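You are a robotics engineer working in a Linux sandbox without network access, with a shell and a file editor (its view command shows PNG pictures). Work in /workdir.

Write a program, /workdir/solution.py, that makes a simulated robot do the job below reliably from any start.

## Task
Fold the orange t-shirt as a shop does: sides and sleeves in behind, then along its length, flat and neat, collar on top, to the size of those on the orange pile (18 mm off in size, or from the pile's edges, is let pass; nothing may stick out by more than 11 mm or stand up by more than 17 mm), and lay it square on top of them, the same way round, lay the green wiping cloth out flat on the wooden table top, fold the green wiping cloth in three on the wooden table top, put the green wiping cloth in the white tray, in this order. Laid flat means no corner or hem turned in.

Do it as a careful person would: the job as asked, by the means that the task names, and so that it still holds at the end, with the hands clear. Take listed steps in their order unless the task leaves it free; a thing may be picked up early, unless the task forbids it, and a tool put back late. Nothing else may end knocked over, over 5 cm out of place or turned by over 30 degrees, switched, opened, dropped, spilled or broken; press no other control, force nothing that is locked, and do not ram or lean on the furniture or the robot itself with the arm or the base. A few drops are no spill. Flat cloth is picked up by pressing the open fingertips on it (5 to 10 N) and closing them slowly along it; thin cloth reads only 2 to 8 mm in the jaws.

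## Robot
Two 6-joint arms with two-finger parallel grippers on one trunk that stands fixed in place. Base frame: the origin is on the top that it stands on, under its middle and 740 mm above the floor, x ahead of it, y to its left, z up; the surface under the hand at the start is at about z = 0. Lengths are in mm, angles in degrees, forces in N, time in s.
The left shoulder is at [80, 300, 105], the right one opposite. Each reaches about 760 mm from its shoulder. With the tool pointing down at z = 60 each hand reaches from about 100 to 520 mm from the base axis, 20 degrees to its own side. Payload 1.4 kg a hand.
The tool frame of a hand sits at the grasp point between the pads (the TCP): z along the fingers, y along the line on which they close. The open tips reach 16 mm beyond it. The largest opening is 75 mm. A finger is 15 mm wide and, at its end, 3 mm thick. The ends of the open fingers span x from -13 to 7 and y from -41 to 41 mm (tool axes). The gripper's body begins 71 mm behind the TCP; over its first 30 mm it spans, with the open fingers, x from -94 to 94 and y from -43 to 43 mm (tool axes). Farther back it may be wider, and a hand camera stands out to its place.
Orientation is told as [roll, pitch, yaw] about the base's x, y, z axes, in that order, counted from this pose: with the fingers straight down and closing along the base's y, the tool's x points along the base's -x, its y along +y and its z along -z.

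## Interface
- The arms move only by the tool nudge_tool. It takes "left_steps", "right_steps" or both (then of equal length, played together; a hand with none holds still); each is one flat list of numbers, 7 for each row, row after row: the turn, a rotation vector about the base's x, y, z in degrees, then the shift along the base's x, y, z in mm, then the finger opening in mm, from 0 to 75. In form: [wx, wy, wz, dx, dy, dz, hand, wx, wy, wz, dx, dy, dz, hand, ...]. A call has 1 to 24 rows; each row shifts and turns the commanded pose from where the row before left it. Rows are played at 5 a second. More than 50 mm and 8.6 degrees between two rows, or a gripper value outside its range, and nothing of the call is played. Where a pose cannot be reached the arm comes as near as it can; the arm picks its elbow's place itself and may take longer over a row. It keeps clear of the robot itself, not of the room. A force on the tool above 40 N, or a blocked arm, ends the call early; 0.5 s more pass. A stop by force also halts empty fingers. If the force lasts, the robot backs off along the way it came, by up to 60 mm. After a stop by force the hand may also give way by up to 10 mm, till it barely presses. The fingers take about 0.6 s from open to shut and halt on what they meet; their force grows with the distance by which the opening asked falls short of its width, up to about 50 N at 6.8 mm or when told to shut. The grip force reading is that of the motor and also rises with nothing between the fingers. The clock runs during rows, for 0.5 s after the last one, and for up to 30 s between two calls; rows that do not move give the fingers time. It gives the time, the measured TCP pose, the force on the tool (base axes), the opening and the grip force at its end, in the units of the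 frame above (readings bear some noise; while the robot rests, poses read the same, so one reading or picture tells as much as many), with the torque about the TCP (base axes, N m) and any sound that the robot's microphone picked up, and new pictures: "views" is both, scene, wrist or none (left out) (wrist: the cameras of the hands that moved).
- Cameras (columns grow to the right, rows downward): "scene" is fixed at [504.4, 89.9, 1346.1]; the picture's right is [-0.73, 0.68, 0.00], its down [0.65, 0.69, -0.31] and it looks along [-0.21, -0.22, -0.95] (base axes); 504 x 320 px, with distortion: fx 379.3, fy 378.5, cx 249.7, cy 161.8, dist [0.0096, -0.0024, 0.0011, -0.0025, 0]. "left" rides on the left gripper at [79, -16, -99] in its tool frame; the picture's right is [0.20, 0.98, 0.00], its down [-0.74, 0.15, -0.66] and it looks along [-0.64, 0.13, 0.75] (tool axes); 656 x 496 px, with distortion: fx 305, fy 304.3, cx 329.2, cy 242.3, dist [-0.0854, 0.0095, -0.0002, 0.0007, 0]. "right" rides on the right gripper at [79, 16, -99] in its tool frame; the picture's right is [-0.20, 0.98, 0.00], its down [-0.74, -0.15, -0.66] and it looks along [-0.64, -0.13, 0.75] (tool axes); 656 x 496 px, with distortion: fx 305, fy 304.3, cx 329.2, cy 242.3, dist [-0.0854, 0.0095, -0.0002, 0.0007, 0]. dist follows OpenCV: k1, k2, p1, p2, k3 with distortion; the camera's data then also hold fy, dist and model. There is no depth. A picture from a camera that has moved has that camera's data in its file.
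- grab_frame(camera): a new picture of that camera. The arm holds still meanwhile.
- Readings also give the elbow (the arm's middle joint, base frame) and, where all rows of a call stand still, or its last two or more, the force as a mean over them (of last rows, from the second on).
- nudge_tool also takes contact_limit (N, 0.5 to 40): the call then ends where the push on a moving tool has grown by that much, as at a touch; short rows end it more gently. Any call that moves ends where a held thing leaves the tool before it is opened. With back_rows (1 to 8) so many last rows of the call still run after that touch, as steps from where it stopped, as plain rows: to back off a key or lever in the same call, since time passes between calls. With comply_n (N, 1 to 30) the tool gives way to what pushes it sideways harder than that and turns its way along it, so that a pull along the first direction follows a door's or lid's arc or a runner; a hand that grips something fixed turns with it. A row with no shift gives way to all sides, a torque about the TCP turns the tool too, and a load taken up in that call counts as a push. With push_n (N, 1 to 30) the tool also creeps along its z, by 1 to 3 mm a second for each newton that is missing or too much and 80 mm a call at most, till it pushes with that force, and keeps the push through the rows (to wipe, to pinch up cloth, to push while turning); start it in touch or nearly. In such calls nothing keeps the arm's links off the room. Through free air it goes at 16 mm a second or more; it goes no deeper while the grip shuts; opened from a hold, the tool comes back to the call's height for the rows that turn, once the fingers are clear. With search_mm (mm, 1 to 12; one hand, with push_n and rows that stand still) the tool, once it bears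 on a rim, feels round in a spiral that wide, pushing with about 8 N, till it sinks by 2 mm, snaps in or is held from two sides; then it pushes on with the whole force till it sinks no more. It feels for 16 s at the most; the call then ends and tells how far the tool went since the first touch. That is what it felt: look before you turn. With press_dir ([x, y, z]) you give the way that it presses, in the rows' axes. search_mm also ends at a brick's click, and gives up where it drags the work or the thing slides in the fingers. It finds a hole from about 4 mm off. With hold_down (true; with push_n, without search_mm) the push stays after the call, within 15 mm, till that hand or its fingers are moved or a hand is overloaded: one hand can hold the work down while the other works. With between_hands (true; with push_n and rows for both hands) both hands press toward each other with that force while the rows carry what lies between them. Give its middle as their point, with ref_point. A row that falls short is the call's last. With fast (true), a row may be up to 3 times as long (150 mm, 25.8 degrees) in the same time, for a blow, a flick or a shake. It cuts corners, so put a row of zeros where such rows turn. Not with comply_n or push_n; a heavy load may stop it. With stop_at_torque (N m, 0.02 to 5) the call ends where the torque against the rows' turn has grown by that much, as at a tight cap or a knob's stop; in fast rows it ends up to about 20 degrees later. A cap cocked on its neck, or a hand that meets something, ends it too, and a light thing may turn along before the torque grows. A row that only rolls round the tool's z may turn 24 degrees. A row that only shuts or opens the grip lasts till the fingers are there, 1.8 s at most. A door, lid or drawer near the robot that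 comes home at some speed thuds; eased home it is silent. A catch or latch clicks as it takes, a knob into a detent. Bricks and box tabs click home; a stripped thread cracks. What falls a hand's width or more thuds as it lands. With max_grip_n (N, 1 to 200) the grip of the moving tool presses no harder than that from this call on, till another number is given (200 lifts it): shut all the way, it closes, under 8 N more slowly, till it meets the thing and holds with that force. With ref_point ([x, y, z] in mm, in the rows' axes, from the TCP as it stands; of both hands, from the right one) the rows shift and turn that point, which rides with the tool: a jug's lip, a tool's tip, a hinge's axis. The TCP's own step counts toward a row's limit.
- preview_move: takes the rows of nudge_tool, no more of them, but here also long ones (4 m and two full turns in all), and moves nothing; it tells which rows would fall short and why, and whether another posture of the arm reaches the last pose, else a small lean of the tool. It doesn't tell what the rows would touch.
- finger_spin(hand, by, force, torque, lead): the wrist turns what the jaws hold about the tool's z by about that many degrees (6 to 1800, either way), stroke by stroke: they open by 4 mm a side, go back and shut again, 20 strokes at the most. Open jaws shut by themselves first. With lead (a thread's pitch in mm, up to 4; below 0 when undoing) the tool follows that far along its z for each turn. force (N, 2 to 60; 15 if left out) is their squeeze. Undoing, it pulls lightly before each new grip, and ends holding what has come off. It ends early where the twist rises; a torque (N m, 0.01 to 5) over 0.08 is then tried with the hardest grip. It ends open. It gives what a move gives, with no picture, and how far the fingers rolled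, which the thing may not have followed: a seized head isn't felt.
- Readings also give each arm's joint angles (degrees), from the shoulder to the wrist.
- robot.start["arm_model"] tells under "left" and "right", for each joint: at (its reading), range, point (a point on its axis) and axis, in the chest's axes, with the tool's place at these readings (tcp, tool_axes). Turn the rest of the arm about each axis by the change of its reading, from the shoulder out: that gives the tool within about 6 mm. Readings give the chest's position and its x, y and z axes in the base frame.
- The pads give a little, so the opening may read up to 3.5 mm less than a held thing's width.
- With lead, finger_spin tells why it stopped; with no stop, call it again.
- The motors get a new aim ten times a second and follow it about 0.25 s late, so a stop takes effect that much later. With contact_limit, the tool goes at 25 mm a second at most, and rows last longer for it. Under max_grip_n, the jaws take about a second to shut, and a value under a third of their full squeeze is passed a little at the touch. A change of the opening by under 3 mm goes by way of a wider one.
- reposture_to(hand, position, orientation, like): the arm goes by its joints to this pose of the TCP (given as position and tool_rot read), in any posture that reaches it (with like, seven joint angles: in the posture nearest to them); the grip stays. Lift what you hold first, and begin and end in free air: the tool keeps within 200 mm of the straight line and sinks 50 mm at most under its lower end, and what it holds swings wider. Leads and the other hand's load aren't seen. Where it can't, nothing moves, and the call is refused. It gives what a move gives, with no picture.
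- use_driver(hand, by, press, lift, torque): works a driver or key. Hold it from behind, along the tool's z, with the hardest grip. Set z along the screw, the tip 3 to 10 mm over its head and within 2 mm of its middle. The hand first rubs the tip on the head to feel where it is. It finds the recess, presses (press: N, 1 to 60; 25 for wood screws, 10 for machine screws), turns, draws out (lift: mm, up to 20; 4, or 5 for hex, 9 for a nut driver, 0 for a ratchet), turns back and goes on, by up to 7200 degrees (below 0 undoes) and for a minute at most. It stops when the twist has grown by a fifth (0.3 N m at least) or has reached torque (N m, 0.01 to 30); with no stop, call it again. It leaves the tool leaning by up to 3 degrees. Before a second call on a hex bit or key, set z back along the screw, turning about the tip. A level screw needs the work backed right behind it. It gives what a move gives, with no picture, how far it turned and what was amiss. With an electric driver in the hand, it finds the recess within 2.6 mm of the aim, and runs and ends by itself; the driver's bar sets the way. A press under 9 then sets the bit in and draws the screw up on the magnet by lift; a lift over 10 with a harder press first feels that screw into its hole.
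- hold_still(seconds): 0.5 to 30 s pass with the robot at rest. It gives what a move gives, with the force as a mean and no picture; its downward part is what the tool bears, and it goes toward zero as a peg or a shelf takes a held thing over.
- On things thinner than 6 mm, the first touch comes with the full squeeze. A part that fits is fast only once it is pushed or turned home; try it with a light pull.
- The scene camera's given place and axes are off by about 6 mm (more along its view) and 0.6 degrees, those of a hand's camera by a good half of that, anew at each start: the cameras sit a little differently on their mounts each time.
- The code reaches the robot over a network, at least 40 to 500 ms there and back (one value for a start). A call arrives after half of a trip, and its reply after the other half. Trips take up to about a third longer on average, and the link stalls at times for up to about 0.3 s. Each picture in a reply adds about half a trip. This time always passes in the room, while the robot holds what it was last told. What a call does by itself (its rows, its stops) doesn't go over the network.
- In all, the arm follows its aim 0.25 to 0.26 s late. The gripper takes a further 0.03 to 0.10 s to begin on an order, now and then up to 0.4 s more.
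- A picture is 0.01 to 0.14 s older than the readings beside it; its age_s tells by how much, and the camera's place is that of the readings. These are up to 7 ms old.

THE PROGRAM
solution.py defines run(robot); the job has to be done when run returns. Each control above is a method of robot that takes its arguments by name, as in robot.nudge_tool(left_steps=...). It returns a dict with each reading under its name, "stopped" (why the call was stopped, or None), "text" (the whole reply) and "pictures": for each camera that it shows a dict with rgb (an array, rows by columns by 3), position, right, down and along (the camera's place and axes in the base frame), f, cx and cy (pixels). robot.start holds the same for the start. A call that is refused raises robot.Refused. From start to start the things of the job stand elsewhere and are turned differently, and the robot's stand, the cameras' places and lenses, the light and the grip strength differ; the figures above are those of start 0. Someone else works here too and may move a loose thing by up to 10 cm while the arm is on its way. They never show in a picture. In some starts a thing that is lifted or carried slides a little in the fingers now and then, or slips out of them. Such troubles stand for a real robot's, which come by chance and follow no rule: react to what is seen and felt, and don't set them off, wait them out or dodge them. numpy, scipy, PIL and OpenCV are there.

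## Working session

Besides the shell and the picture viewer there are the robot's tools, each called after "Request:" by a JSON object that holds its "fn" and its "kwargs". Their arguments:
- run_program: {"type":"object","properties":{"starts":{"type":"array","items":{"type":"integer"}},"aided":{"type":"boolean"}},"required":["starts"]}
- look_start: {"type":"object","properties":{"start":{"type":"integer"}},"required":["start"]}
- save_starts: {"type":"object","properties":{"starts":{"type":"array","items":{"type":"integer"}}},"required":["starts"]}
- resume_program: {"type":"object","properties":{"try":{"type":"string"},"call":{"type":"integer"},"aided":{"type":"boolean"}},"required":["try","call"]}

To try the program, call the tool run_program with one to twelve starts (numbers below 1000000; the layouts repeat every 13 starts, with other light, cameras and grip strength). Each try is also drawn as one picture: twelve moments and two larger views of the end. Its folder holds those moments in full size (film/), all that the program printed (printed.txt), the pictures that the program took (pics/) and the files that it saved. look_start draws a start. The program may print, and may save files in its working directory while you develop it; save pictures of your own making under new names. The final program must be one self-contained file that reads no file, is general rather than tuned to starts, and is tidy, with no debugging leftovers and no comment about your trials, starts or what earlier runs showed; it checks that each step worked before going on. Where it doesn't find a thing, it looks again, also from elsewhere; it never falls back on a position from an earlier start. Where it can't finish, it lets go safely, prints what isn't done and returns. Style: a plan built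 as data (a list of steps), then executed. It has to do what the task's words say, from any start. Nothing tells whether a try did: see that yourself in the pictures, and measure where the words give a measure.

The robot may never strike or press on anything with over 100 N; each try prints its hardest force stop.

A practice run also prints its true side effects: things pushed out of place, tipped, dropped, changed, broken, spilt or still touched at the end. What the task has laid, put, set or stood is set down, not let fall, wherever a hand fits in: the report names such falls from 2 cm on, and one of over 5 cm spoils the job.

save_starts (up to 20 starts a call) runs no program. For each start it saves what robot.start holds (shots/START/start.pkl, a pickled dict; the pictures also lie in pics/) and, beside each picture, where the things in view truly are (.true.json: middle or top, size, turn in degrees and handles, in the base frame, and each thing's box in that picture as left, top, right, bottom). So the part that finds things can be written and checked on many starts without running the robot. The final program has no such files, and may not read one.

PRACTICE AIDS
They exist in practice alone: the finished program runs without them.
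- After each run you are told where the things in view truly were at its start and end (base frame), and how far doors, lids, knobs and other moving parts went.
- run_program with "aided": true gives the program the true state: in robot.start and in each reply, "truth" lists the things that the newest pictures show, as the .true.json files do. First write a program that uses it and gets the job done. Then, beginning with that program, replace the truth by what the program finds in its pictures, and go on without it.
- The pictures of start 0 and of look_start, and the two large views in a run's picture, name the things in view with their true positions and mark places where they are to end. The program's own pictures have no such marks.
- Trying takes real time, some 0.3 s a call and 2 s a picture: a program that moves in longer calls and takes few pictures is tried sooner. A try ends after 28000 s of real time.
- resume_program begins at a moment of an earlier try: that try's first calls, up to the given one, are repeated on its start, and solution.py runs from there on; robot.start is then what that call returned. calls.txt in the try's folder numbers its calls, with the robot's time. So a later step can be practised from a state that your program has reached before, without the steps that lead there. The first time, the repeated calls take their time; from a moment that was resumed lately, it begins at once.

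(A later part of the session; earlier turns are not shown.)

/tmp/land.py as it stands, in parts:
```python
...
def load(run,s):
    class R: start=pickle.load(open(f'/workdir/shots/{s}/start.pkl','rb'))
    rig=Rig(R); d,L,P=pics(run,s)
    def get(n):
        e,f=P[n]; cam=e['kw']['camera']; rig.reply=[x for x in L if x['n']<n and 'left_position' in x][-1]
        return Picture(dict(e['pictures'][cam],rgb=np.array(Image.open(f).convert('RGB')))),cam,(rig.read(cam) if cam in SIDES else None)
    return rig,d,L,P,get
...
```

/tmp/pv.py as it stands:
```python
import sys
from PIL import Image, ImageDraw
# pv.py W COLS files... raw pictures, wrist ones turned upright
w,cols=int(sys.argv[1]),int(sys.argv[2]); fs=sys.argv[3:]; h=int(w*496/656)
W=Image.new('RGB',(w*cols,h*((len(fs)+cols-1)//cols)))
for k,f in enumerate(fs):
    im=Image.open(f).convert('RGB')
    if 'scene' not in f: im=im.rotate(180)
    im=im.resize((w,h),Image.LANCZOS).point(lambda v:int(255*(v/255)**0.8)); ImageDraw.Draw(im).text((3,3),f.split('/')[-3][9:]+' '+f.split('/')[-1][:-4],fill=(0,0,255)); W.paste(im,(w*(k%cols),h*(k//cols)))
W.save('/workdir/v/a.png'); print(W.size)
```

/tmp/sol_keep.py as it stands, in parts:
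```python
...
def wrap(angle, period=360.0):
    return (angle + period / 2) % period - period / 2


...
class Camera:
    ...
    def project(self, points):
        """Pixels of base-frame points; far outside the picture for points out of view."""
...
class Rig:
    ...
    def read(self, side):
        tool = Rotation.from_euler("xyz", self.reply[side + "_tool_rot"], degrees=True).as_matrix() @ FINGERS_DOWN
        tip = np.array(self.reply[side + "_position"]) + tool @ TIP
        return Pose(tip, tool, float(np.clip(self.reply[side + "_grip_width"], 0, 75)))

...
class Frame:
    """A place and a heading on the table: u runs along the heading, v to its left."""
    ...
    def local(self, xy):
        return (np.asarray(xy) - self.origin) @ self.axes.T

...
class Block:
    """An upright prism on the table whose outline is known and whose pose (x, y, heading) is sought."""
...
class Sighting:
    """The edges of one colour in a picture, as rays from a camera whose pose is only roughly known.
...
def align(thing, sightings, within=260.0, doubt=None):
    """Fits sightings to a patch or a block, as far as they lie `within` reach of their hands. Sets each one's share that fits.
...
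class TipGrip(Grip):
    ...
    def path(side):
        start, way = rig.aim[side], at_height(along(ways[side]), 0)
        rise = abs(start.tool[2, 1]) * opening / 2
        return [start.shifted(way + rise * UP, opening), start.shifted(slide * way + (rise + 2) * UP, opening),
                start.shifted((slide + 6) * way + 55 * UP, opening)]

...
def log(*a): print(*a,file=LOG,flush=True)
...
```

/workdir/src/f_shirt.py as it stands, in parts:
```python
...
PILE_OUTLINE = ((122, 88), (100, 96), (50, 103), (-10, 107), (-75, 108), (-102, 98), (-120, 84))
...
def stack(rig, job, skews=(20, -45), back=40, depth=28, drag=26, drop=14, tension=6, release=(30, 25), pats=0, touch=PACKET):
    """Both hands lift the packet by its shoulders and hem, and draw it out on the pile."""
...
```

Request:
{"fn": "run_program", "kwargs": {"starts": [0,2,14,16,17,18,32,33,21,22,23,24], "aided": true}}

```text
start 0: the program ran to its end; ended at 722 s after 463 calls; force stops 0; side effects: none; picture: runs/026_start0/film.png
truly, at the start (base frame, mm): orange t-shirt middle [423.0, -229.0, 2.0], its own corners (two of the hem, then the upper outer ends) [[686.0, -51.0, 2.0], [679.0, -416.0, 3.0], [291.0, -501.0, 3.0], [301.0, 48.0, 3.0]], the middle of its top edge [199.0, -225.0, 2.0], 100% lying open; green wiping cloth middle [230.0, -614.0, 20.0], its own corners [[243.0, -724.0, 3.0], [199.0, -675.0, 1.0], [108.0, -598.0, 4.0], [307.0, -653.0, 1.0]], 28% lying open; wooden table top top [340.0, -159.0, 0.0], turned 90.0 degrees; wiper tray top [265.0, 266.0, 4.0], turned 76.0 degrees; white tray middle [265.0, 266.0, 13.0], turned 76.0 degrees; folded orange t-shirt middle [554.0, 129.0, 31.0], turned 83.0 degrees; folded orange t-shirt middle [557.0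, 143.0, 10.0], turned 80.0 degrees
truly, at the end (base frame, mm): orange t-shirt middle [565.0, 124.0, 54.0], its own corners (two of the hem, then the upper outer ends) [[443.0, 59.0, 48.0], [453.0, 205.0, 48.0], [584.0, 140.0, 46.0], [548.0, 160.0, 63.0]], the middle of its top edge [456.0, 130.0, 48.0], 27% lying open; green wiping cloth middle [554.0, -224.0, 5.0], its own corners [[415.0, -400.0, 6.0], [393.0, -173.0, 1.0], [636.0, -68.0, 3.0], [680.0, -305.0, 6.0]], 78% lying open; wooden table top top [340.0, -159.0, 0.0], turned 90.0 degrees; wiper tray top [265.0, 266.0, 4.0], turned 76.0 degrees; white tray middle [265.0, 266.0, 13.0], turned 76.0 degrees; folded orange t-shirt middle [555.0, 129.0, 31.0], turned 83.0 degrees; folded orange t-shirt middle [558.0, 143.0, 10.0], turned 81.0 degrees

start 2: the program ran to its end; ended at 833 s after 546 calls; force stops 3, the hardest at 40 N; side effects: none; picture: runs/026_start2/film.png
truly, at the start (base frame, mm): orange t-shirt middle [441.0, -249.0, 2.0], its own corners (two of the hem, then the upper outer ends) [[701.0, -67.0, 2.0], [701.0, -431.0, 3.0], [314.0, -524.0, 3.0], [314.0, 26.0, 3.0]], the middle of its top edge [217.0, -249.0, 2.0], 100% lying open; green wiping cloth middle [171.0, -631.0, 16.0], its own corners [[224.0, -726.0, 1.0], [159.0, -712.0, 1.0], [66.0, -648.0, 1.0], [236.0, -661.0, 3.0]], 27% lying open; wooden table top top [340.0, -159.0, 0.0], turned 90.0 degrees; wiper tray top [258.0, 222.0, 4.0], turned 109.0 degrees; white tray middle [258.0, 222.0, 13.0], turned 109.0 degrees; folded orange t-shirt middle [573.0, 213.0, 31.0], turned 93.0 degrees; folded orange t-shirt middle [573.0, 219.0, 10.0], turned 91.0 degrees
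truly, at the end (base frame, mm): orange t-shirt middle [593.0, 180.0, 53.0], its own corners (two of the hem, then the upper outer ends) [[473.0, 135.0, 48.0], [459.0, 275.0, 47.0], [621.0, 170.0, 47.0], [582.0, 213.0, 59.0]], the middle of its top edge [506.0, 173.0, 48.0], 28% lying open; green wiping cloth middle [500.0, -237.0, 3.0], its own corners [[603.0, -94.0, 31.0], [654.0, -316.0, 4.0], [340.0, -395.0, 7.0], [321.0, -161.0, 15.0]], 87% lying open; wooden table top top [340.0, -159.0, 0.0], turned 90.0 degrees; wiper tray top [258.0, 222.0, 4.0], turned 109.0 degrees; white tray middle [258.0, 222.0, 13.0], turned 109.0 degrees; folded orange t-shirt middle [573.0, 213.0, 31.0], turned 93.0 degrees
Setback in the step 'lay the shirt on the pile': stopped in row 4 (left hand): the force on the tool passed its limit at 40 N (the readings are from after the stop); the commanded pose is now the measured one
Setback in the step 'lay the shirt on the pile': the shirt is not in sight
Setback in the step 'lay the shirt on the pile': the shirt is not in sight
Setback in the step 'lay the green cloth out flat': the cloth slipped from the fingers
Setback in the step 'fold the green cloth's far third in': stopped in row 7 (left hand): the force on the tool passed its limit at 40 N (the readings are from after the stop); the commanded pose is now the measured one
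Setback in the step 'fold the green cloth's far third in': stopped in row 7 (left hand): the force on the tool passed its limit at 40 N (the readings are from after the stop); the commanded pose is now the measured one
Setback in the step 'fold the green cloth's far third in': the cloth is not where it was seen
Setback in the step 'fold the green cloth's far third in': the cloth is not where it was seen
Setback in the step 'fold the green cloth's far third in': the cloth is not where it was seen
Setback in the step 'lay the green cloth out flat': stopped in row 9 (left hand): the arm was blocked; the commanded pose is now the measured one

start 14: the program ran to its end; ended at 672 s after 415 calls; force stops 0; side effects: wiper is still touched; picture: runs/026_start14/film.png
truly, at the start (base frame, mm): orange t-shirt middle [441.0, -249.0, 2.0], its own corners (two of the hem, then the upper outer ends) [[701.0, -67.0, 2.0], [701.0, -431.0, 3.0], [314.0, -524.0, 3.0], [314.0, 26.0, 3.0]], the middle of its top edge [217.0, -249.0, 2.0], 100% lying open; green wiping cloth middle [142.0, -624.0, 16.0], its own corners [[146.0, -738.0, 1.0], [97.0, -679.0, 1.0], [15.0, -573.0, 1.0], [222.0, -669.0, 1.0]], 29% lying open; wooden table top top [340.0, -159.0, 0.0], turned 90.0 degrees; wiper tray top [258.0, 216.0, 4.0], turned -89.0 degrees; white tray middle [258.0, 216.0, 13.0], turned -89.0 degrees; folded orange t-shirt middle [523.0, 164.0, 31.0], turned 100.0 degrees; folded orange t-shirt middle [520.0, 165.0, 10.0], turned 97.0 degrees
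truly, at the end (base frame, mm): orange t-shirt middle [527.0, 162.0, 54.0], its own corners (two of the hem, then the upper outer ends) [[430.0, 69.0, 49.0], [396.0, 219.0, 46.0], [540.0, 162.0, 46.0], [502.0, 191.0, 56.0]], the middle of its top edge [413.0, 131.0, 49.0], 28% lying open; green wiping cloth middle [300.0, -337.0, 12.0], its own corners [[290.0, -567.0, 19.0], [312.0, -387.0, 3.0], [335.0, -128.0, 1.0], [333.0, -251.0, 1.0]], 34% lying open; wooden table top top [340.0, -159.0, 0.0], turned 90.0 degrees; wiper tray top [258.0, 216.0, 4.0], turned -89.0 degrees; white tray middle [258.0, 216.0, 13.0], turned -89.0 degrees; folded orange t-shirt middle [520.0, 165.0, 10.0], turned 97.0 degrees
Setback in the step 'lay the green cloth out flat': stopped in row 10 (left hand): the held thing left the tool; the commanded pose is now the measured one
Setback in the step 'lay the green cloth out flat': the green cloth is twisted

start 16: the program ran to its end; ended at 686 s after 433 calls; force stops 0; side effects: wiper is still touched; picture: runs/026_start16/film.png
truly, at the start (base frame, mm): orange t-shirt middle [391.0, -249.0, 2.0], its own corners (two of the hem, then the upper outer ends) [[651.0, -67.0, 2.0], [651.0, -431.0, 3.0], [264.0, -524.0, 3.0], [264.0, 26.0, 3.0]], the middle of its top edge [167.0, -249.0, 2.0], 100% lying open; green wiping cloth middle [98.0, -620.0, 20.0], its own corners [[127.0, -715.0, 5.0], [67.0, -678.0, 1.0], [-25.0, -602.0, 4.0], [180.0, -660.0, 1.0]], 23% lying open; wooden table top top [290.0, -159.0, 0.0], turned 90.0 degrees; wiper tray top [240.0, 226.0, 4.0], turned 90.0 degrees; white tray middle [240.0, 226.0, 13.0], turned 90.0 degrees; folded orange t-shirt middle [515.0, 91.0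, 31.0], turned 91.0 degrees; folded orange t-shirt middle [518.0, 99.0, 10.0], turned 89.0 degrees
truly, at the end (base frame, mm): orange t-shirt middle [513.0, 86.0, 54.0], its own corners (two of the hem, then the upper outer ends) [[399.0, 15.0, 48.0], [401.0, 175.0, 47.0], [521.0, 68.0, 46.0], [504.0, 114.0, 52.0]], the middle of its top edge [395.0, 86.0, 49.0], 28% lying open; green wiping cloth middle [242.0, 218.0, 12.0], its own corners [[226.0, 320.0, 26.0], [229.0, 113.0, 20.0], [261.0, 94.0, 17.0], [247.0, 318.0, 7.0]], 24% lying open; wooden table top top [290.0, -159.0, 0.0], turned 90.0 degrees; wiper tray top [240.0, 226.0, 4.0], turned 90.0 degrees; white tray middle [240.0, 226.0, 13.0], turned 90.0 degrees; folded orange t-shirt middle [514.0, 91.0, 31.0], turned 91.0 degrees; folded orange t-shirt middle [517.0, 99.0, 10.0], turned 88.0 degrees
Setback in the step 'lay the green cloth out flat': the green cloth's free corner is out of reach
Setback in the step 'lay the green cloth out flat': the fingers shut on nothing

start 17: the program ran to its end; ended at 740 s after 471 calls; force stops 2, the hardest at 40 N; side effects: wiper is still touched; picture: runs/026_start17/film.png
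truly, at the start (base frame, mm): orange t-shirt middle [441.0, -249.0, 2.0], its own corners (two of the hem, then the upper outer ends) [[701.0, -67.0, 2.0], [701.0, -431.0, 3.0], [314.0, -524.0, 3.0], [314.0, 26.0, 3.0]], the middle of its top edge [217.0, -249.0, 2.0], 100% lying open; green wiping cloth middle [200.0, -637.0, 19.0], its own corners [[201.0, -751.0, 8.0], [160.0, -697.0, 1.0], [101.0, -624.0, 1.0], [304.0, -678.0, 1.0]], 27% lying open; wooden table top top [340.0, -159.0, 0.0], turned 90.0 degrees; wiper tray top [267.0, 240.0, 4.0], turned -77.0 degrees; white tray middle [267.0, 240.0, 13.0], turned -77.0 degrees; folded orange t-shirt middle [566.0, 133.0, 31.0], turned 94.0 degrees; folded orange t-shirt middle [566.0, 139.0, 10.0], turned 91.0 degrees
truly, at the end (base frame, mm): orange t-shirt middle [566.0, 139.0, 54.0], its own corners (two of the hem, then the upper outer ends) [[463.0, 54.0, 43.0], [444.0, 216.0, 45.0], [574.0, 151.0, 46.0], [567.0, 147.0, 63.0]], the middle of its top edge [451.0, 119.0, 50.0], 28% lying open; green wiping cloth middle [310.0, -337.0, 10.0], its own corners [[286.0, -549.0, 28.0], [281.0, -398.0, 10.0], [424.0, -184.0, 8.0], [265.0, -221.0, 1.0]], 46% lying open; wooden table top top [340.0, -159.0, 0.0], turned 90.0 degrees; wiper tray top [267.0, 240.0, 4.0], turned -77.0 degrees; white tray middle [267.0, 240.0, 13.0], turned -77.0 degrees
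Setback in the step 'lay the shirt on the pile': left hand out of reach, approached as far as the arm can: row 13 (row 13: the arm is stretched; short by 13.0 mm and 1.0 degrees)
Setback in the step 'lay the green cloth out flat': stopped in row 12 (right hand): the held thing left the tool; the commanded pose is now the measured one
Setback in the step 'lay the green cloth out flat': the green cloth is twisted
Setback in the step 'lay the green cloth out flat': stopped in row 6 (right hand): the held thing left the tool; the commanded pose is now the measured one

start 18: the program ran to its end; ended at 782 s after 477 calls; force stops 0; side effects: wiper is still touched; picture: runs/026_start18/film.png
truly, at the start (base frame, mm): orange t-shirt middle [441.0, -249.0, 2.0], its own corners (two of the hem, then the upper outer ends) [[701.0, -67.0, 2.0], [701.0, -431.0, 3.0], [314.0, -524.0, 3.0], [314.0, 26.0, 3.0]], the middle of its top edge [217.0, -249.0, 2.0], 100% lying open; green wiping cloth middle [137.0, -631.0, 19.0], its own corners [[176.0, -738.0, 6.0], [123.0, -707.0, 1.0], [35.0, -634.0, 1.0], [247.0, -623.0, 1.0]], 27% lying open; wooden table top top [340.0, -159.0, 0.0], turned 90.0 degrees; wiper tray top [290.0, 226.0, 4.0], turned 90.0 degrees; white tray middle [290.0, 226.0, 13.0], turned 90.0 degrees; folded orange t-shirt middle [556.0, 151.0, 31.0], turned 104.0 degrees; folded orange t-shirt middle [554.0, 153.0, 10.0], turned 101.0 degrees
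truly, at the end (base frame, mm): orange t-shirt middle [555.0, 153.0, 53.0], its own corners (two of the hem, then the upper outer ends) [[473.0, 46.0, 47.0], [422.0, 207.0, 44.0], [562.0, 162.0, 46.0], [553.0, 166.0, 60.0]], the middle of its top edge [438.0, 121.0, 49.0], 29% lying open; green wiping cloth middle [493.0, -251.0, 5.0], its own corners [[448.0, -122.0, 18.0], [491.0, -361.0, 45.0], [649.0, -319.0, 7.0], [601.0, -119.0, 1.0]], 65% lying open; wooden table top top [340.0, -159.0, 0.0], turned 90.0 degrees; wiper tray top [290.0, 226.0, 4.0], turned 90.0 degrees; white tray middle [290.0, 226.0, 13.0], turned 90.0 degrees
Setback in the step 'lay the green cloth out flat': the green cloth is twisted

start 32: the program ran to its end; ended at 707 s after 449 calls; force stops 2, the hardest at 40 N; side effects: wiper is still touched; picture: runs/026_start32/film.png
truly, at the start (base frame, mm): orange t-shirt middle [441.0, -249.0, 2.0], its own corners (two of the hem, then the upper outer ends) [[701.0, -67.0, 2.0], [701.0, -431.0, 3.0], [314.0, -524.0, 3.0], [314.0, 26.0, 3.0]], the middle of its top edge [217.0, -249.0, 2.0], 100% lying open; green wiping cloth middle [216.0, -639.0, 17.0], its own corners [[221.0, -756.0, 8.0], [186.0, -708.0, 1.0], [104.0, -635.0, 1.0], [313.0, -668.0, 2.0]], 30% lying open; wooden table top top [340.0, -159.0, 0.0], turned 90.0 degrees; wiper tray top [251.0, 267.0, 4.0], turned -92.0 degrees; white tray middle [251.0, 267.0, 13.0], turned -92.0 degrees; folded orange t-shirt middle [524.0, 190.0, 31.0], turned 86.0 degrees; folded orange t-shirt middle [526.0, 201.0, 10.0], turned 84.0 degrees
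truly, at the end (base frame, mm): orange t-shirt middle [558.0, 133.0, 44.0], its own corners (two of the hem, then the upper outer ends) [[571.0, -48.0, 7.0], [454.0, 35.0, 7.0], [572.0, 281.0, 42.0], [582.0, 161.0, 57.0]], the middle of its top edge [429.0, 189.0, 43.0], 37% lying open; green wiping cloth middle [674.0, -192.0, 235.0], its own corners [[689.0, -340.0, 372.0], [631.0, -112.0, 372.0], [677.0, -44.0, 63.0], [731.0, -260.0, 58.0]], 17% lying open; wooden table top top [340.0, -159.0, 0.0], turned 90.0 degrees; wiper tray top [251.0, 267.0, 4.0], turned -92.0 degrees
Setback in the step 'lay the shirt on the pile': the shirt is not in sight
Setback in the step 'lay the shirt on the pile': the shirt is not in sight
Setback in the step 'lay the green cloth out flat': left hand out of reach, approached as far as the arm can: row 12 (row 12: the arm can't take that pose from this posture; short by 13.0 mm and 1.0 degrees)
Setback in the step 'lay the green cloth out flat': the green cloth is twisted

start 33: the program ran to its end; ended at 737 s after 484 calls; force stops 0; side effects: wiper is still touched; picture: runs/026_start33/film.png
truly, at the start (base frame, mm): orange t-shirt middle [441.0, -249.0, 2.0], its own corners (two of the hem, then the upper outer ends) [[701.0, -67.0, 2.0], [701.0, -431.0, 3.0], [314.0, -524.0, 3.0], [314.0, 26.0, 3.0]], the middle of its top edge [217.0, -249.0, 2.0], 100% lying open; green wiping cloth middle [178.0, -642.0, 19.0], its own corners [[216.0, -750.0, 1.0], [147.0, -708.0, 1.0], [57.0, -626.0, 1.0], [262.0, -684.0, 1.0]], 28% lying open; wooden table top top [340.0, -159.0, 0.0], turned 90.0 degrees; wiper tray top [290.0, 226.0, 4.0], turned 90.0 degrees; white tray middle [290.0, 226.0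, 13.0], turned 90.0 degrees; folded orange t-shirt middle [574.0, 187.0, 31.0], turned 94.0 degrees; folded orange t-shirt middle [573.0, 193.0, 10.0], turned 91.0 degrees
truly, at the end (base frame, mm): orange t-shirt middle [582.0, 181.0, 55.0], its own corners (two of the hem, then the upper outer ends) [[471.0, 97.0, 49.0], [468.0, 238.0, 47.0], [605.0, 182.0, 46.0], [597.0, 209.0, 67.0]], the middle of its top edge [467.0, 174.0, 50.0], 27% lying open; green wiping cloth middle [290.0, -359.0, 10.0], its own corners [[327.0, -308.0, 3.0], [327.0, -171.0, 5.0], [238.0, -407.0, 1.0], [284.0, -573.0, 26.0]], 55% lying open; wooden table top top [340.0, -159.0, 0.0], turned 90.0 degrees; wiper tray top [290.0, 226.0, 4.0], turned 90.0 degrees; white tray middle [290.0, 226.0, 13.0], turned 90.0 degrees; folded orange t-shirt middle [574.0, 187.0, 31.0], turned 94.0 degrees
Setback in the step 'lay the green cloth out flat': stopped in row 2 (right hand): the held thing left the tool; the commanded pose is now the measured one
Setback in the step 'lay the green cloth out flat': stopped in row 10 (right hand): the held thing left the tool; the commanded pose is now the measured one

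start 21: the program ran to its end; ended at 728 s after 417 calls; force stops 0; side effects: wiper is still touched; picture: runs/026_start21/film.png
truly, at the start (base frame, mm): orange t-shirt middle [401.0, -233.0, 2.0], its own corners (two of the hem, then the upper outer ends) [[662.0, -52.0, 2.0], [659.0, -417.0, 3.0], [272.0, -506.0, 3.0], [276.0, 42.0, 3.0]], the middle of its top edge [177.0, -231.0, 2.0], 100% lying open; green wiping cloth middle [136.0, -647.0, 18.0], its own corners [[155.0, -756.0, 9.0], [110.0, -717.0, 1.0], [3.0, -608.0, 6.0], [206.0, -686.0, 6.0]], 27% lying open; wooden table top top [290.0, -159.0, 0.0], turned 90.0 degrees; wiper tray top [240.0, 226.0, 4.0], turned 90.0 degrees; folded orange t-shirt middle [500.0, 212.0, 31.0], turned 91.0 degrees; folded orange t-shirt middle [502.0, 220.0, 10.0], turned 89.0 degrees; white tray middle [240.0, 226.0, 13.0], turned 90.0 degrees
truly, at the end (base frame, mm): orange t-shirt middle [513.0, 213.0, 54.0], its own corners (two of the hem, then the upper outer ends) [[410.0, 144.0, 48.0], [388.0, 281.0, 48.0], [524.0, 199.0, 46.0], [519.0, 238.0, 51.0]], the middle of its top edge [395.0, 194.0, 49.0], 27% lying open; green wiping cloth middle [366.0, -288.0, 180.0], its own corners [[349.0, -301.0, 404.0], [397.0, -332.0, 177.0], [379.0, -312.0, 8.0], [307.0, -208.0, 64.0]], 9% lying open; wooden table top top [290.0, -159.0, 0.0], turned 90.0 degrees; wiper tray top [240.0, 226.0, 4.0], turned 90.0 degrees; white tray middle [240.0, 226.0, 13.0], turned 90.0 degrees; folded orange t-shirt middle [500.0, 212.0, 31.0], turned 91.0 degrees
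Setback in the step 'lay the green cloth out flat': the green cloth is twisted
Setback in the step 'lay the green cloth out flat': left hand out of reach, approached as far as the arm can: row 1 (row 1: the arm would meet the other arm; short by 4.0 mm and 0.0 degrees)
Setback in the step 'lay the green cloth out flat': right hand out of reach, approached as far as the arm can: row 4 (row 4: the arm would meet the robot's body; short by 19.0 mm and 2.0 degrees)
Setback in the step 'lay the green cloth out flat': right hand out of reach, approached as far as the arm can: row 3 (row 3: the arm would meet the robot's body; short by 15.0 mm and 1.0 degrees)
Setback in the step 'lay the green cloth out flat': right hand out of reach, approached as far as the arm can: row 5 (row 5: the arm would meet the other arm; short by 41.0 mm and 14.0 degrees)
Setback in the step 'lay the green cloth out flat': right hand out of reach, approached as far as the arm can: row 1 (row 1: the arm would meet the other arm; short by 8.0 mm and 2.0 degrees)
Setback in the step 'lay the green cloth out flat': stopped in row 4 (left hand): the arm was blocked (arm near the other arm); the commanded pose is now the measured one

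start 22: the program ran to its end; ended at 750 s after 474 calls; force stops 1, the hardest at 40 N; side effects: none; picture: runs/026_start22/film.png
truly, at the start (base frame, mm): orange t-shirt middle [391.0, -249.0, 2.0], its own corners (two of the hem, then the upper outer ends) [[651.0, -67.0, 2.0], [651.0, -431.0, 3.0], [264.0, -524.0, 3.0], [264.0, 26.0, 3.0]], the middle of its top edge [167.0, -249.0, 2.0], 100% lying open; green wiping cloth middle [108.0, -633.0, 19.0], its own corners [[140.0, -733.0, 1.0], [83.0, -700.0, 1.0], [9.0, -638.0, 3.0], [177.0, -663.0, 3.0]], 27% lying open; wooden table top top [290.0, -159.0, 0.0], turned 90.0 degrees; wiper tray top [240.0, 226.0, 4.0], turned 90.0 degrees; folded orange t-shirt middle [502.0, 145.0, 31.0], turned 99.0 degrees; white tray middle [240.0, 226.0, 13.0], turned 90.0 degrees; folded orange t-shirt middle [499.0, 147.0, 10.0], turned 97.0 degrees
truly, at the end (base frame, mm): orange t-shirt middle [520.0, 144.0, 54.0], its own corners (two of the hem, then the upper outer ends) [[421.0, 45.0, 48.0], [393.0, 203.0, 48.0], [527.0, 129.0, 46.0], [509.0, 186.0, 63.0]], the middle of its top edge [408.0, 118.0, 48.0], 28% lying open; green wiping cloth middle [429.0, -187.0, 22.0], its own corners [[492.0, -269.0, 11.0], [409.0, -188.0, 11.0], [346.0, -178.0, 7.0], [424.0, -287.0, 11.0]], 22% lying open; wooden table top top [290.0, -159.0, 0.0], turned 90.0 degrees; wiper tray top [240.0, 226.0, 4.0], turned 90.0 degrees; folded orange t-shirt middle [502.0, 145.0, 31.0], turned 99.0 degrees; folded orange t-shirt middle [499.0, 147.0, 10.0], turned 97.0 degrees; white tray middle [240.0, 226.0, 13.0], turned 90.0 degrees
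Setback in the step 'lay the green cloth out flat': the cloth slipped from the fingers

start 23: the program ran to its end; ended at 770 s after 499 calls; force stops 0; side effects: wiper is still touched; picture: runs/026_start23/film.png
truly, at the start (base frame, mm): orange t-shirt middle [441.0, -249.0, 2.0], its own corners (two of the hem, then the upper outer ends) [[701.0, -67.0, 2.0], [701.0, -431.0, 3.0], [314.0, -524.0, 3.0], [314.0, 26.0, 3.0]], the middle of its top edge [217.0, -249.0, 2.0], 100% lying open; green wiping cloth middle [175.0, -628.0, 16.0], its own corners [[197.0, -733.0, 1.0], [140.0, -693.0, 1.0], [45.0, -611.0, 1.0], [254.0, -658.0, 1.0]], 30% lying open; wooden table top top [340.0, -159.0, 0.0], turned 90.0 degrees; wiper tray top [290.0, 226.0, 4.0], turned 90.0 degrees; white tray middle [290.0, 226.0, 13.0], turned 90.0 degrees; folded orange t-shirt middle [552.0, 226.0, 31.0], turned 97.0 degrees; folded orange t-shirt middle [550.0, 230.0, 10.0], turned 94.0 degrees
truly, at the end (base frame, mm): orange t-shirt middle [562.0, 220.0, 54.0], its own corners (two of the hem, then the upper outer ends) [[455.0, 136.0, 49.0], [433.0, 279.0, 48.0], [590.0, 234.0, 46.0], [596.0, 226.0, 51.0]], the middle of its top edge [449.0, 203.0, 48.0], 28% lying open; green wiping cloth middle [338.0, -216.0, 4.0], its own corners [[292.0, -92.0, 5.0], [311.0, -335.0, 5.0], [457.0, -329.0, 1.0], [427.0, -90.0, 15.0]], 56% lying open; wooden table top top [340.0, -159.0, 0.0], turned 90.0 degrees; wiper tray top [290.0, 226.0, 4.0], turned 90.0 degrees; folded orange t-shirt middle [552.0, 226.0, 31.0], turned 97.0 degrees; white tray middle [290.0, 226.0, 13.0], turned 90.0 degrees; folded orange t-shirt middle [550.0, 230.0, 10.0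], turned 94.0 degrees

start 24: the program ran to its end; ended at 760 s after 445 calls; force stops 0; side effects: wiper is still touched; picture: runs/026_start24/film.png
truly, at the start (base frame, mm): orange t-shirt middle [441.0, -249.0, 2.0], its own corners (two of the hem, then the upper outer ends) [[701.0, -67.0, 2.0], [701.0, -431.0, 3.0], [314.0, -524.0, 3.0], [314.0, 26.0, 3.0]], the middle of its top edge [217.0, -249.0, 2.0], 100% lying open; green wiping cloth middle [232.0, -627.0, 16.0], its own corners [[232.0, -738.0, 1.0], [195.0, -689.0, 1.0], [113.0, -564.0, 1.0], [323.0, -657.0, 4.0]], 30% lying open; wooden table top top [340.0, -159.0, 0.0], turned 90.0 degrees; wiper tray top [290.0, 226.0, 4.0], turned 90.0 degrees; white tray middle [290.0, 226.0, 13.0], turned 90.0 degrees; folded orange t-shirt middle [548.0, 145.0, 31.0], turned 94.0 degrees; folded orange t-shirt middle [547.0, 151.0, 10.0], turned 92.0 degrees
truly, at the end (base frame, mm): orange t-shirt middle [541.0, 147.0, 54.0], its own corners (two of the hem, then the upper outer ends) [[437.0, 62.0, 40.0], [424.0, 212.0, 45.0], [562.0, 158.0, 46.0], [515.0, 175.0, 61.0]], the middle of its top edge [423.0, 136.0, 48.0], 27% lying open; green wiping cloth middle [235.0, -303.0, 251.0], its own corners [[238.0, -358.0, 383.0], [204.0, -181.0, 353.0], [257.0, -199.0, 74.0], [251.0, -417.0, 81.0]], 11% lying open; wooden table top top [340.0, -159.0, 0.0], turned 90.0 degrees; wiper tray top [290.0, 226.0, 4.0], turned 90.0 degrees
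Setback in the step 'lay the green cloth out flat': stopped in row 7 (right hand): the held thing left the tool; the commanded pose is now the measured one
```

```bash
cd /workdir; S="0 2 14 16 17 18 32 33 21 22 23 24"; cat > /tmp/sh.py <<'E'
import sys,re,ast,numpy as np
run=sys.argv[1]
for s in sys.argv[2:]:
    T=open(f'/workdir/runs/{run}_start{s}/log.txt').read().split('ROUND')[0]
    out=[]
    for l in T.splitlines():
        if l.startswith('VARIANT'): out.append(re.sub(r"[{}' ]",'',l[8:]))
        if l.startswith('STEP'): out.append({"left":'L',"right":'R'}.get(l.split()[4],None) or {'bring':'swing','fold':'half','turn':'turn','lay':'stack'}[l.split()[1]])
        if l.startswith('hem'): out.append('hem'+str([round(v) for v in ast.literal_eval(l[4:]).values()]))
        if l.startswith('TRUTH'):
            t=ast.literal_eval(l[l.index('{'):])
            if t['lies_open']<0.33 and t['top_z']<130:
                A,B=[np.array(c[:2]) for c in t['own_corners'][:2]]; m=(A+B)/2; v=(A-B)/np.linalg.norm(A-B); n=np.array(t['neck'][:2])-m
                out.append(f"z{t['top_z']:.0f}({n@[v[1],-v[0]]:.0f},{n@v:.0f})")
        if l.startswith('MISS'): out.append('m'+''.join(x[0] for x in re.findall('left|right',l)))
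        if l.startswith('SETBACK'): out.append('!'+l[8:40])
        if l.startswith('packet') and not out[-1].startswith('p'): out.append('p'+'x'.join(l.split()[-3:-1]))
        if l.startswith('beyond'): out.append('b'+l.split()[-1])
        if l.startswith('LEFT'): out.append('wall'+l.split()[-1])
    print(s,' '.join(out))
E
python /tmp/sh.py 026 $S; python /tmp/gl.py 026 $S
```

```text
0 pats:8crease:12 L R swing p493x199 half hem[22, -11] z43(-7,4) p235x213 z42(-10,7) p238x213 turn p238x213 z42(-14,7) p248x212 stack p248x212 ml z89(-2,1) z81(-4,3) z78(-6,3) z75(-8,1) z75(-8,1) b12 wall1616
2 pats:12crease:12 L R swing p490x197 half hem[97, -5] hem[35, 0] z42(-21,38) p248x216 z42(-25,37) p251x215 turn p251x215 z40(-30,37) p260x215 stack p260x215 z92(-36,37) z82(-36,35) !stopped in row 4 (left hand): th z82(-37,36) b44 stack z82(-37,36) z82(-37,36) !the shirt is not in sight z82(-37,36) b44 stack z82(-37,36) z82(-37,36) !the shirt is not in sight z82(-37,36) b44 wall1446
14 pats:8crease:20 L R swing p491x201 half hem[5, -9] z39(2,13) p241x218 z40(-0,13) p244x216 turn p244x216 z39(-2,14) p250x215 stack p250x215 mr z90(8,11) z79(4,13) z77(3,13) z73(3,13) z73(3,13) b15 wall1715
16 pats:12crease:20 L R swing p490x204 half hem[-10, -8] z41(4,12) p240x216 z41(1,14) p240x216 turn p240x216 z41(0,14) p241x214 stack p241x214 mr z89(6,10) z77(4,10) z77(4,9) z76(5,9) z76(5,9) b16 wall1647
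17 pats:8crease:12 L R swing p483x206 half hem[16, -2] z41(-3,19) p236x224 z41(-3,19) p240x222 turn p240x222 z39(-6,19) p240x219 stack p240x219 mr z85(5,15) z78(3,18) !left hand out of reach, approach z74(4,16) b20 wall1541
18 pats:12crease:12 L R swing p489x202 half hem[-4, -2] z37(5,5) p238x218 z36(3,7) p241x219 turn p241x219 z36(1,7) p243x217 stack p243x217 z91(9,-0) z75(9,2) z74(10,3) z74(11,2) z74(11,2) b21 wall1468
32 pats:8crease:20 L R swing p485x205 half hem[-18, -10] z37(-6,21) p238x225 z37(-7,20) p241x224 turn p241x224 z36(-9,19) p240x219 stack p240x219 mlr mlr mlr b144 stack !the shirt is not in sight b144 stack !the shirt is not in sight b144 wall1726
33 pats:12crease:20 L R swing p497x196 half hem[-14, -18] z50(1,-2) p241x211 z48(-3,-1) p245x211 turn p245x211 z45(-4,-2) p247x208 stack p247x208 ml z90(8,-3) z80(4,-5) z77(2,-5) z76(2,-7) z76(2,-7) b14 wall1539
21 pats:8crease:12 L R swing p493x201 half hem[3, -14] z44(2,19) p243x216 z43(0,21) p246x216 turn p246x216 z41(-0,19) p241x212 stack p241x212 z89(7,16) z79(5,17) z77(6,17) z76(7,18) z76(7,18) b8 wall1587
22 pats:12crease:12 L R swing p498x196 half hem[9, -20] z41(2,7) p237x211 z40(-1,8) p241x211 turn p241x211 z37(-5,6) p247x210 stack p247x210 z90(5,0) z81(3,6) z79(1,6) z74(0,6) z74(0,6) b10 wall1514
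23 pats:8crease:20 L R swing p491x203 half hem[-13, -13] z41(-3,2) p241x215 z42(-5,1) p242x215 turn p242x215 z40(-6,-0) p248x210 stack p248x210 z83(-5,6) z78(-4,6) z77(-4,6) z77(-4,5) z77(-4,5) b13 wall1458
24 pats:12crease:20 L R swing p491x202 half hem[-9, -2] z45(3,3) p241x215 z36(1,5) p243x216 turn p243x216 z34(1,5) p243x215 stack p243x215 mlr z96(12,-7) z79(9,-0) z76(9,-0) z72(8,0) z72(8,0) b25 wall1590
0 [.28] L113 t397 + w381 <.55> +k w247 [.86] L157 - w186 [.98] L172 + w204 [.87] L188 + w214 [.89] L205 - w195 [.99] FOLD221 [.63] TOW237 [.63] FOLD241 [.31] TRAY256 |ENDok| [.29] L285 [.16] L297 t168 t367 t358 + w375 <.44> +k w208 [.96] L366 + w188 [.92] L382 - w204 [.97] L398 + w204 [.86] L414 + w191 [.87] L430 - w196 [.92] L446 + w199 [.78] L462

2 [.27] L126 t421 + w382 <.58> +k w197 [1] L167 t389 + w374 <.56> mr +k w203 [.91] L222 - w182 [.92] L237 + w200 [.93] L254 mr - !slip [.17] L276 t294 t380 + w381 <.57> +k w195 [.92] L332 - w187 [.95] L347 + w197 [.99] L363 - w196 [.99] FOLD380 [.65] TOW396 [.66] FOLD400 !force [.66] FOLD406 !force [.66] FOLD412 !the cloth is not [.66] FOLD417 !the cloth is not [.66] FOLD422 !the cloth is not |END| [.66] L427 + w202 [.68] L443 mr + w180 [1] L465 - !stopped in row 9 w183 [.26] L483 t208 t412 + w387 <.6> +k w203 [.87] L544

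14 [.29] L113 t412 + w384 <.57> +k w234 [1] L156 - w195 [.93] L172 + w199 [.85] L188 - w212 [.92] L205 + w202 [1] L221 - w199 [1] FOLD237 [.63] TOW253 [.63] FOLD257 [.3] TRAY272 |ENDok| [.3] L301 [.15] L313 t280 t424 ml + !slip w376 [.47] L360 + w302 <.42> +k w377 <.26> !twist [.29] L405

16 [.23] L112 t400 ml + w373 <.5> +k w327 <.67> !reach [.7] L168 + w322 <.8> +k w209 [.81] L202 mr mr mr mr !shut [.79] L238 + w203 [.87] L254 - w218 [.99] FOLD270 [.66] TOW286 [.67] FOLD290 [.27] L306 t228 t378 + w378 <.58> +k w239 [.99] L361 - w215 [.98] FOLD377 [.67] TOW393 [.68] FOLD397 [.26] TRAY413

17 [.27] L104 t293 !slip [.36] L129 t415 ml ml + w371 <.6> +k w342 <.41> +k w382 <.27> !twist [.29] L209 t334 t374 + w380 <.54> +k w296 <.78> +k w198 [.63] L287 + !slip w109 [.17] L305 t401 + w384 <.53> +k w212 [.99] L346 - w202 [.98] FOLD362 [.67] TOW379 [.67] FOLD383 [.34] TRAY399 |ENDok| [.33] L428 [.15] L440 t307 t399 +

18 [.27] L106 t362 mr t407 + w385 <.61> +k w330 <.78> +k w216 [.68] L182 + w144 [.79] L196 - w201 [.99] FOLD212 [.63] TOW228 [.63] FOLD232 [.31] TRAY248 |ENDok| [.32] L277 [.17] L289 t311 t395 + w378 <.57> +k w346 <.43> +k w371 <.29> !twist [.3] L366 t352 t366 + w374 <.71> +k w121 [.77] L421 + w194 [.88] L437 + w207 [.96] L453 - w208 [.97] FOLD469

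32 [.3] L165 t134 t322 t385 ml ml ml + w376 <.44> +k !left hand out of [.24] L259 t264 mr t329 t381 + w378 <.31> !twist [.32] L320 t255 t374 ml + w375 <.57> +k w235 [.8] L389 ml + w234 [.83] L413 + w219 [.89] L429 ml -

33 [.28] L112 t391 + w384 <.51> +k w247 [.87] L156 - w214 [1] FOLD172 mr [.6] TOW197 [.6] FOLD201 [.29] TRAY216 |ENDok| [.29] L245 [.17] L257 t242 t401 + w372 <.59> mr +k w330 <.98> +k !slip w239 [.2] L339 t179 t389 + w373 <.55> +k w321 <.97> mr +k w207 [.98] L425 - w205 [.99] L441 + !slip [.21] L456 t371 t412

21 [.27] L106 t412 ml + w372 <.34> !twist [.34] L143 t381 t426 ml + w373 <.59> +k !arms w214 [.31] L206 !right hand out o [.31] L218 !right hand out o [.31] L230 t407 + w374 <.46> +k w305 <.36> +k !arms w172 [.32] L291 t338 t389 ml ml + w372 <.55> +k !arms w178 [.28] L364 t386 + w371 <.59> +k !arms w175 [.26] L409

22 [.27] L105 t415 + w370 <.53> +k w233 [.81] L147 mr - w183 [.98] L169 + w197 [1] L185 - !slip w201 [1] FOLD203 [.63] TOW223 [.64] TOW227 [.64] TOW231 [.65] TOW235 [.65] TOW239 [.65] TOW243 [.65] FOLD247 [.3] TRAY262 |ENDok| [.29] L291 [.23] L303 t343 t373 + w371 <.58> +k w333 <.93> +k w233 [.9] L378 - w194 [.99] FOLD394 [.68] TOW411 [.67] FOLD415 [.29] TRAY436 |ENDok| [.34] L464

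23 [.3] L106 t331 t383 + w382 <.54> +k w207 [.8] L161 + w173 [.78] L176 - w229 [.94] L193 + w221 [.92] L210 - w209 [.99] FOLD225 [.64] TOW241 [.64] FOLD245 [.31] TRAY260 |ENDok| [.3] L289 [.14] L301 t316 t406 ml + w383 <.45> +k w329 <.57> +k w372 <.44> +k w325 [.34] L398 t404 + w374 <.54> +k w238 [.78] L440 + w180 [.86] L456 - w205 [.97] FOLD472 [.61] TOW489 [.61] FOLD493

24 [.3] L113 t426 ml ml + w386 <.45> +k w220 [.78] L168 + w222 [.91] L184 - w219 [1] FOLD200 [.64] TOW217 [.66] FOLD221 mr [.32] TRAY243 |ENDok| [.32] L273 [.18] L285 t348 mr t383 + w375 <.58> +k w138 [.58] L345 + w156 [.68] L361 + !slip w118 [.18] L379 t287 t416 + w394 <.55> +k w340 <.84> +k
```

```bash
cd /workdir; fs=""; for s in 0 14 16 17 18 33 21 22 23 24; do for t in piletop pilenear; do fs="$fs $(ls runs/026_start$s/w_*_$t.png 2>/dev/null| head -1)"; done; done; python /tmp/pv.py 330 6 $fs
```

```text
(1980, 747)
```

View /workdir/v/a.png

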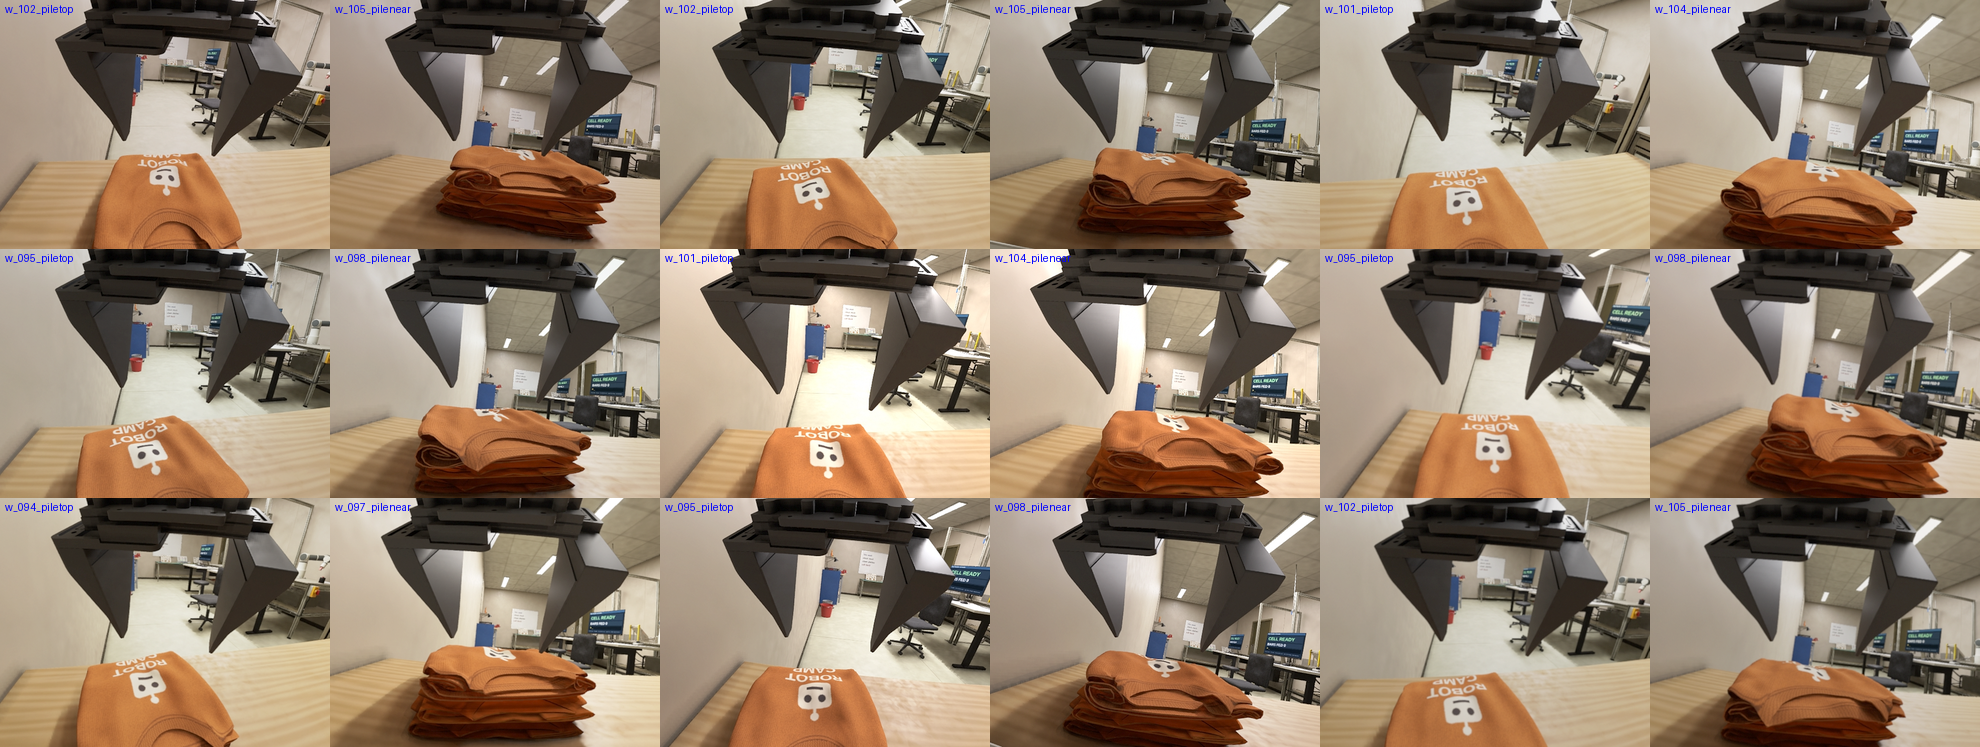

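```bash
cd /workdir; cat /tmp/pk.py; cat > /tmp/an/pile.py <<'E'
import sys; sys.path.insert(0,'/tmp')
from land import *
import ast
exec(open('/workdir/src/f_shirt.py').read())
run=sys.argv[1]; tiles=[]
for s in map(int,sys.argv[2:]):
    rig,d,L,P,get=load(run,s); T=open(d+'/log.txt').read().split('ROUND')[0]
    tr=[(int(l.split()[1]),ast.literal_eval(l[l.index('{'):])) for l in T.splitlines() if l.startswith('TRUTH')]
    p0=get(tr[0][0])[0]; p1=get(tr[-1][0])[0]
    true=max([t for e in L[:4] for t in e.get('truth',[]) if t['name'].startswith('folded')],key=lambda t:t['centre'][2])
    pile=Block('orange',PILE_OUTLINE,6.0,33.0); pile.pose=np.array([*true['centre'][:2],wrap(true['yaw']-90,180)])
    for _ in range(2): align(pile,[Sighting(p0,'orange')])
    F=pile.frame; u,v=np.meshgrid(np.arange(165,-165,-1.),np.arange(150,-150,-1.),indexing='ij')
    xy=F.origin+np.stack([u,v],-1).reshape(-1,2)@F.axes; px=p1.project(np.column_stack([xy,np.full(len(xy),60.)])).reshape(*u.shape,2).astype(np.float32)
    im=cv2.remap(p1.rgb,px[...,0],px[...,1],cv2.INTER_CUBIC); im=(255*(im/255.)**.8).astype(np.uint8)
    Q=lambda uv:np.round(np.array([150,165])-np.array(uv)[...,::-1]).astype(np.int32)
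    cv2.polylines(im,[Q(pile.shape)],True,(0,0,255),1)
    TF=Frame(true['centre'][:2],wrap(true['yaw']-90,180)); t=tr[-1][1]
    for c in t['own_corners'][:2]+[t['neck'],t['centre']]: cv2.circle(im,tuple(int(a) for a in Q(TF.local(c[:2]))),2,(0,255,0),-1)
    cv2.putText(im,f"{s} z{t['top_z']:.0f} eye{F.local(p1.position[:2]).round().astype(int).tolist()}",(3,12),0,.42,(0,0,255),1)
    print(s,'centre',TF.local(t['centre'][:2]).round(),'neck',TF.local(t['neck'][:2]).round(),'hem',[TF.local(c[:2]).round() for c in t['own_corners'][:2]],true.get('size'))
    tiles.append(im)
while len(tiles)%6: tiles.append(tiles[0]*0)
Image.fromarray(np.vstack([np.hstack(tiles[k:k+6]) for k in range(0,len(tiles),6)])).save('/workdir/v/a.png')
E
python /tmp/an/pile.py 026 0 2 14 16 17 18 32 33 21 22 23 24
```

```text
import pickle,sys,glob,re
from PIL import Image
def pics(run,s):
    d=f'/workdir/runs/{run}_start{s}'; L=pickle.load(open(d+'/log.pkl','rb'))
    fs=sorted(glob.glob(d+'/pics/*.png')); g=[e for e in L if e['name']=='grab_frame']
    return d,L,{e['n']:(e,fs[3+k]) for k,e in enumerate(g) if 3+k<len(fs)}
if __name__=='__main__':
    out=[]
    for s in (0,4,7,11):
        d,L,P=pics('019',s); t=open(d+'/log.txt').read()
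        n=int(re.search(r'(\d+) survey',t).group(1))
        out+=[P[n+1][1],P[n+2][1]]
    print(out)
    W=Image.new('RGB',(480*4,363*2))
    for k,f in enumerate(out): W.paste(Image.open(f).rotate(180).resize((480,363)),(480*(k%4),363*(k//4)))
    W.save('/workdir/v/a.png')
0 centre [12. -4.] neck [-97. -11.] hem [array([-102.,  -83.]), array([-110.,   63.])] [215.0, 244.0, 21.0]
2 centre [ 18. -33.] neck [-69. -36.] hem [array([-104.,  -73.]), array([-111.,   68.])] [215.0, 244.0, 21.0]
14 centre [ 4. -3.] neck [-114.  -13.] hem [array([-108.,  -77.]), array([-116.,   76.])] [215.0, 244.0, 21.0]
16 centre [-2. -5.] neck [-120.   -3.] hem [array([-117.,  -75.]), array([-113.,   86.])] [215.0, 244.0, 21.0]
17 centre [0. 6.] neck [-116.   -6.] hem [array([-108.,  -72.]), array([-116.,   91.])] [215.0, 244.0, 21.0]
18 centre [-0.  2.] neck [-122.   -1.] hem [array([-106.,  -82.]), array([-116.,   87.])] [215.0, 244.0, 21.0]
32 centre [ 38. -54.] neck [-95.  -8.] hem [array([  63., -234.]), array([ -59., -160.])] [215.0, 244.0, 21.0]
33 centre [ 8. -7.] neck [-108.   -6.] hem [array([-109.,  -83.]), array([-102.,   58.])] [215.0, 244.0, 21.0]
21 centre [13.  1.] neck [-105.  -16.] hem [array([-91., -66.]), array([-111.,   71.])] [215.0, 244.0, 21.0]
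22 centre [18. -4.] neck [-97. -12.] hem [array([-96., -86.]), array([-99.,  74.])] [215.0, 244.0, 21.0]
23 centre [ 9. -7.] neck [-105.  -10.] hem [array([-107.,  -78.]), array([-112.,   67.])] [215.0, 244.0, 21.0]
24 centre [-7.  2.] neck [-125.   -0.] hem [array([-117.,  -75.]), array([-119.,   75.])] [215.0, 244.0, 21.0]
```

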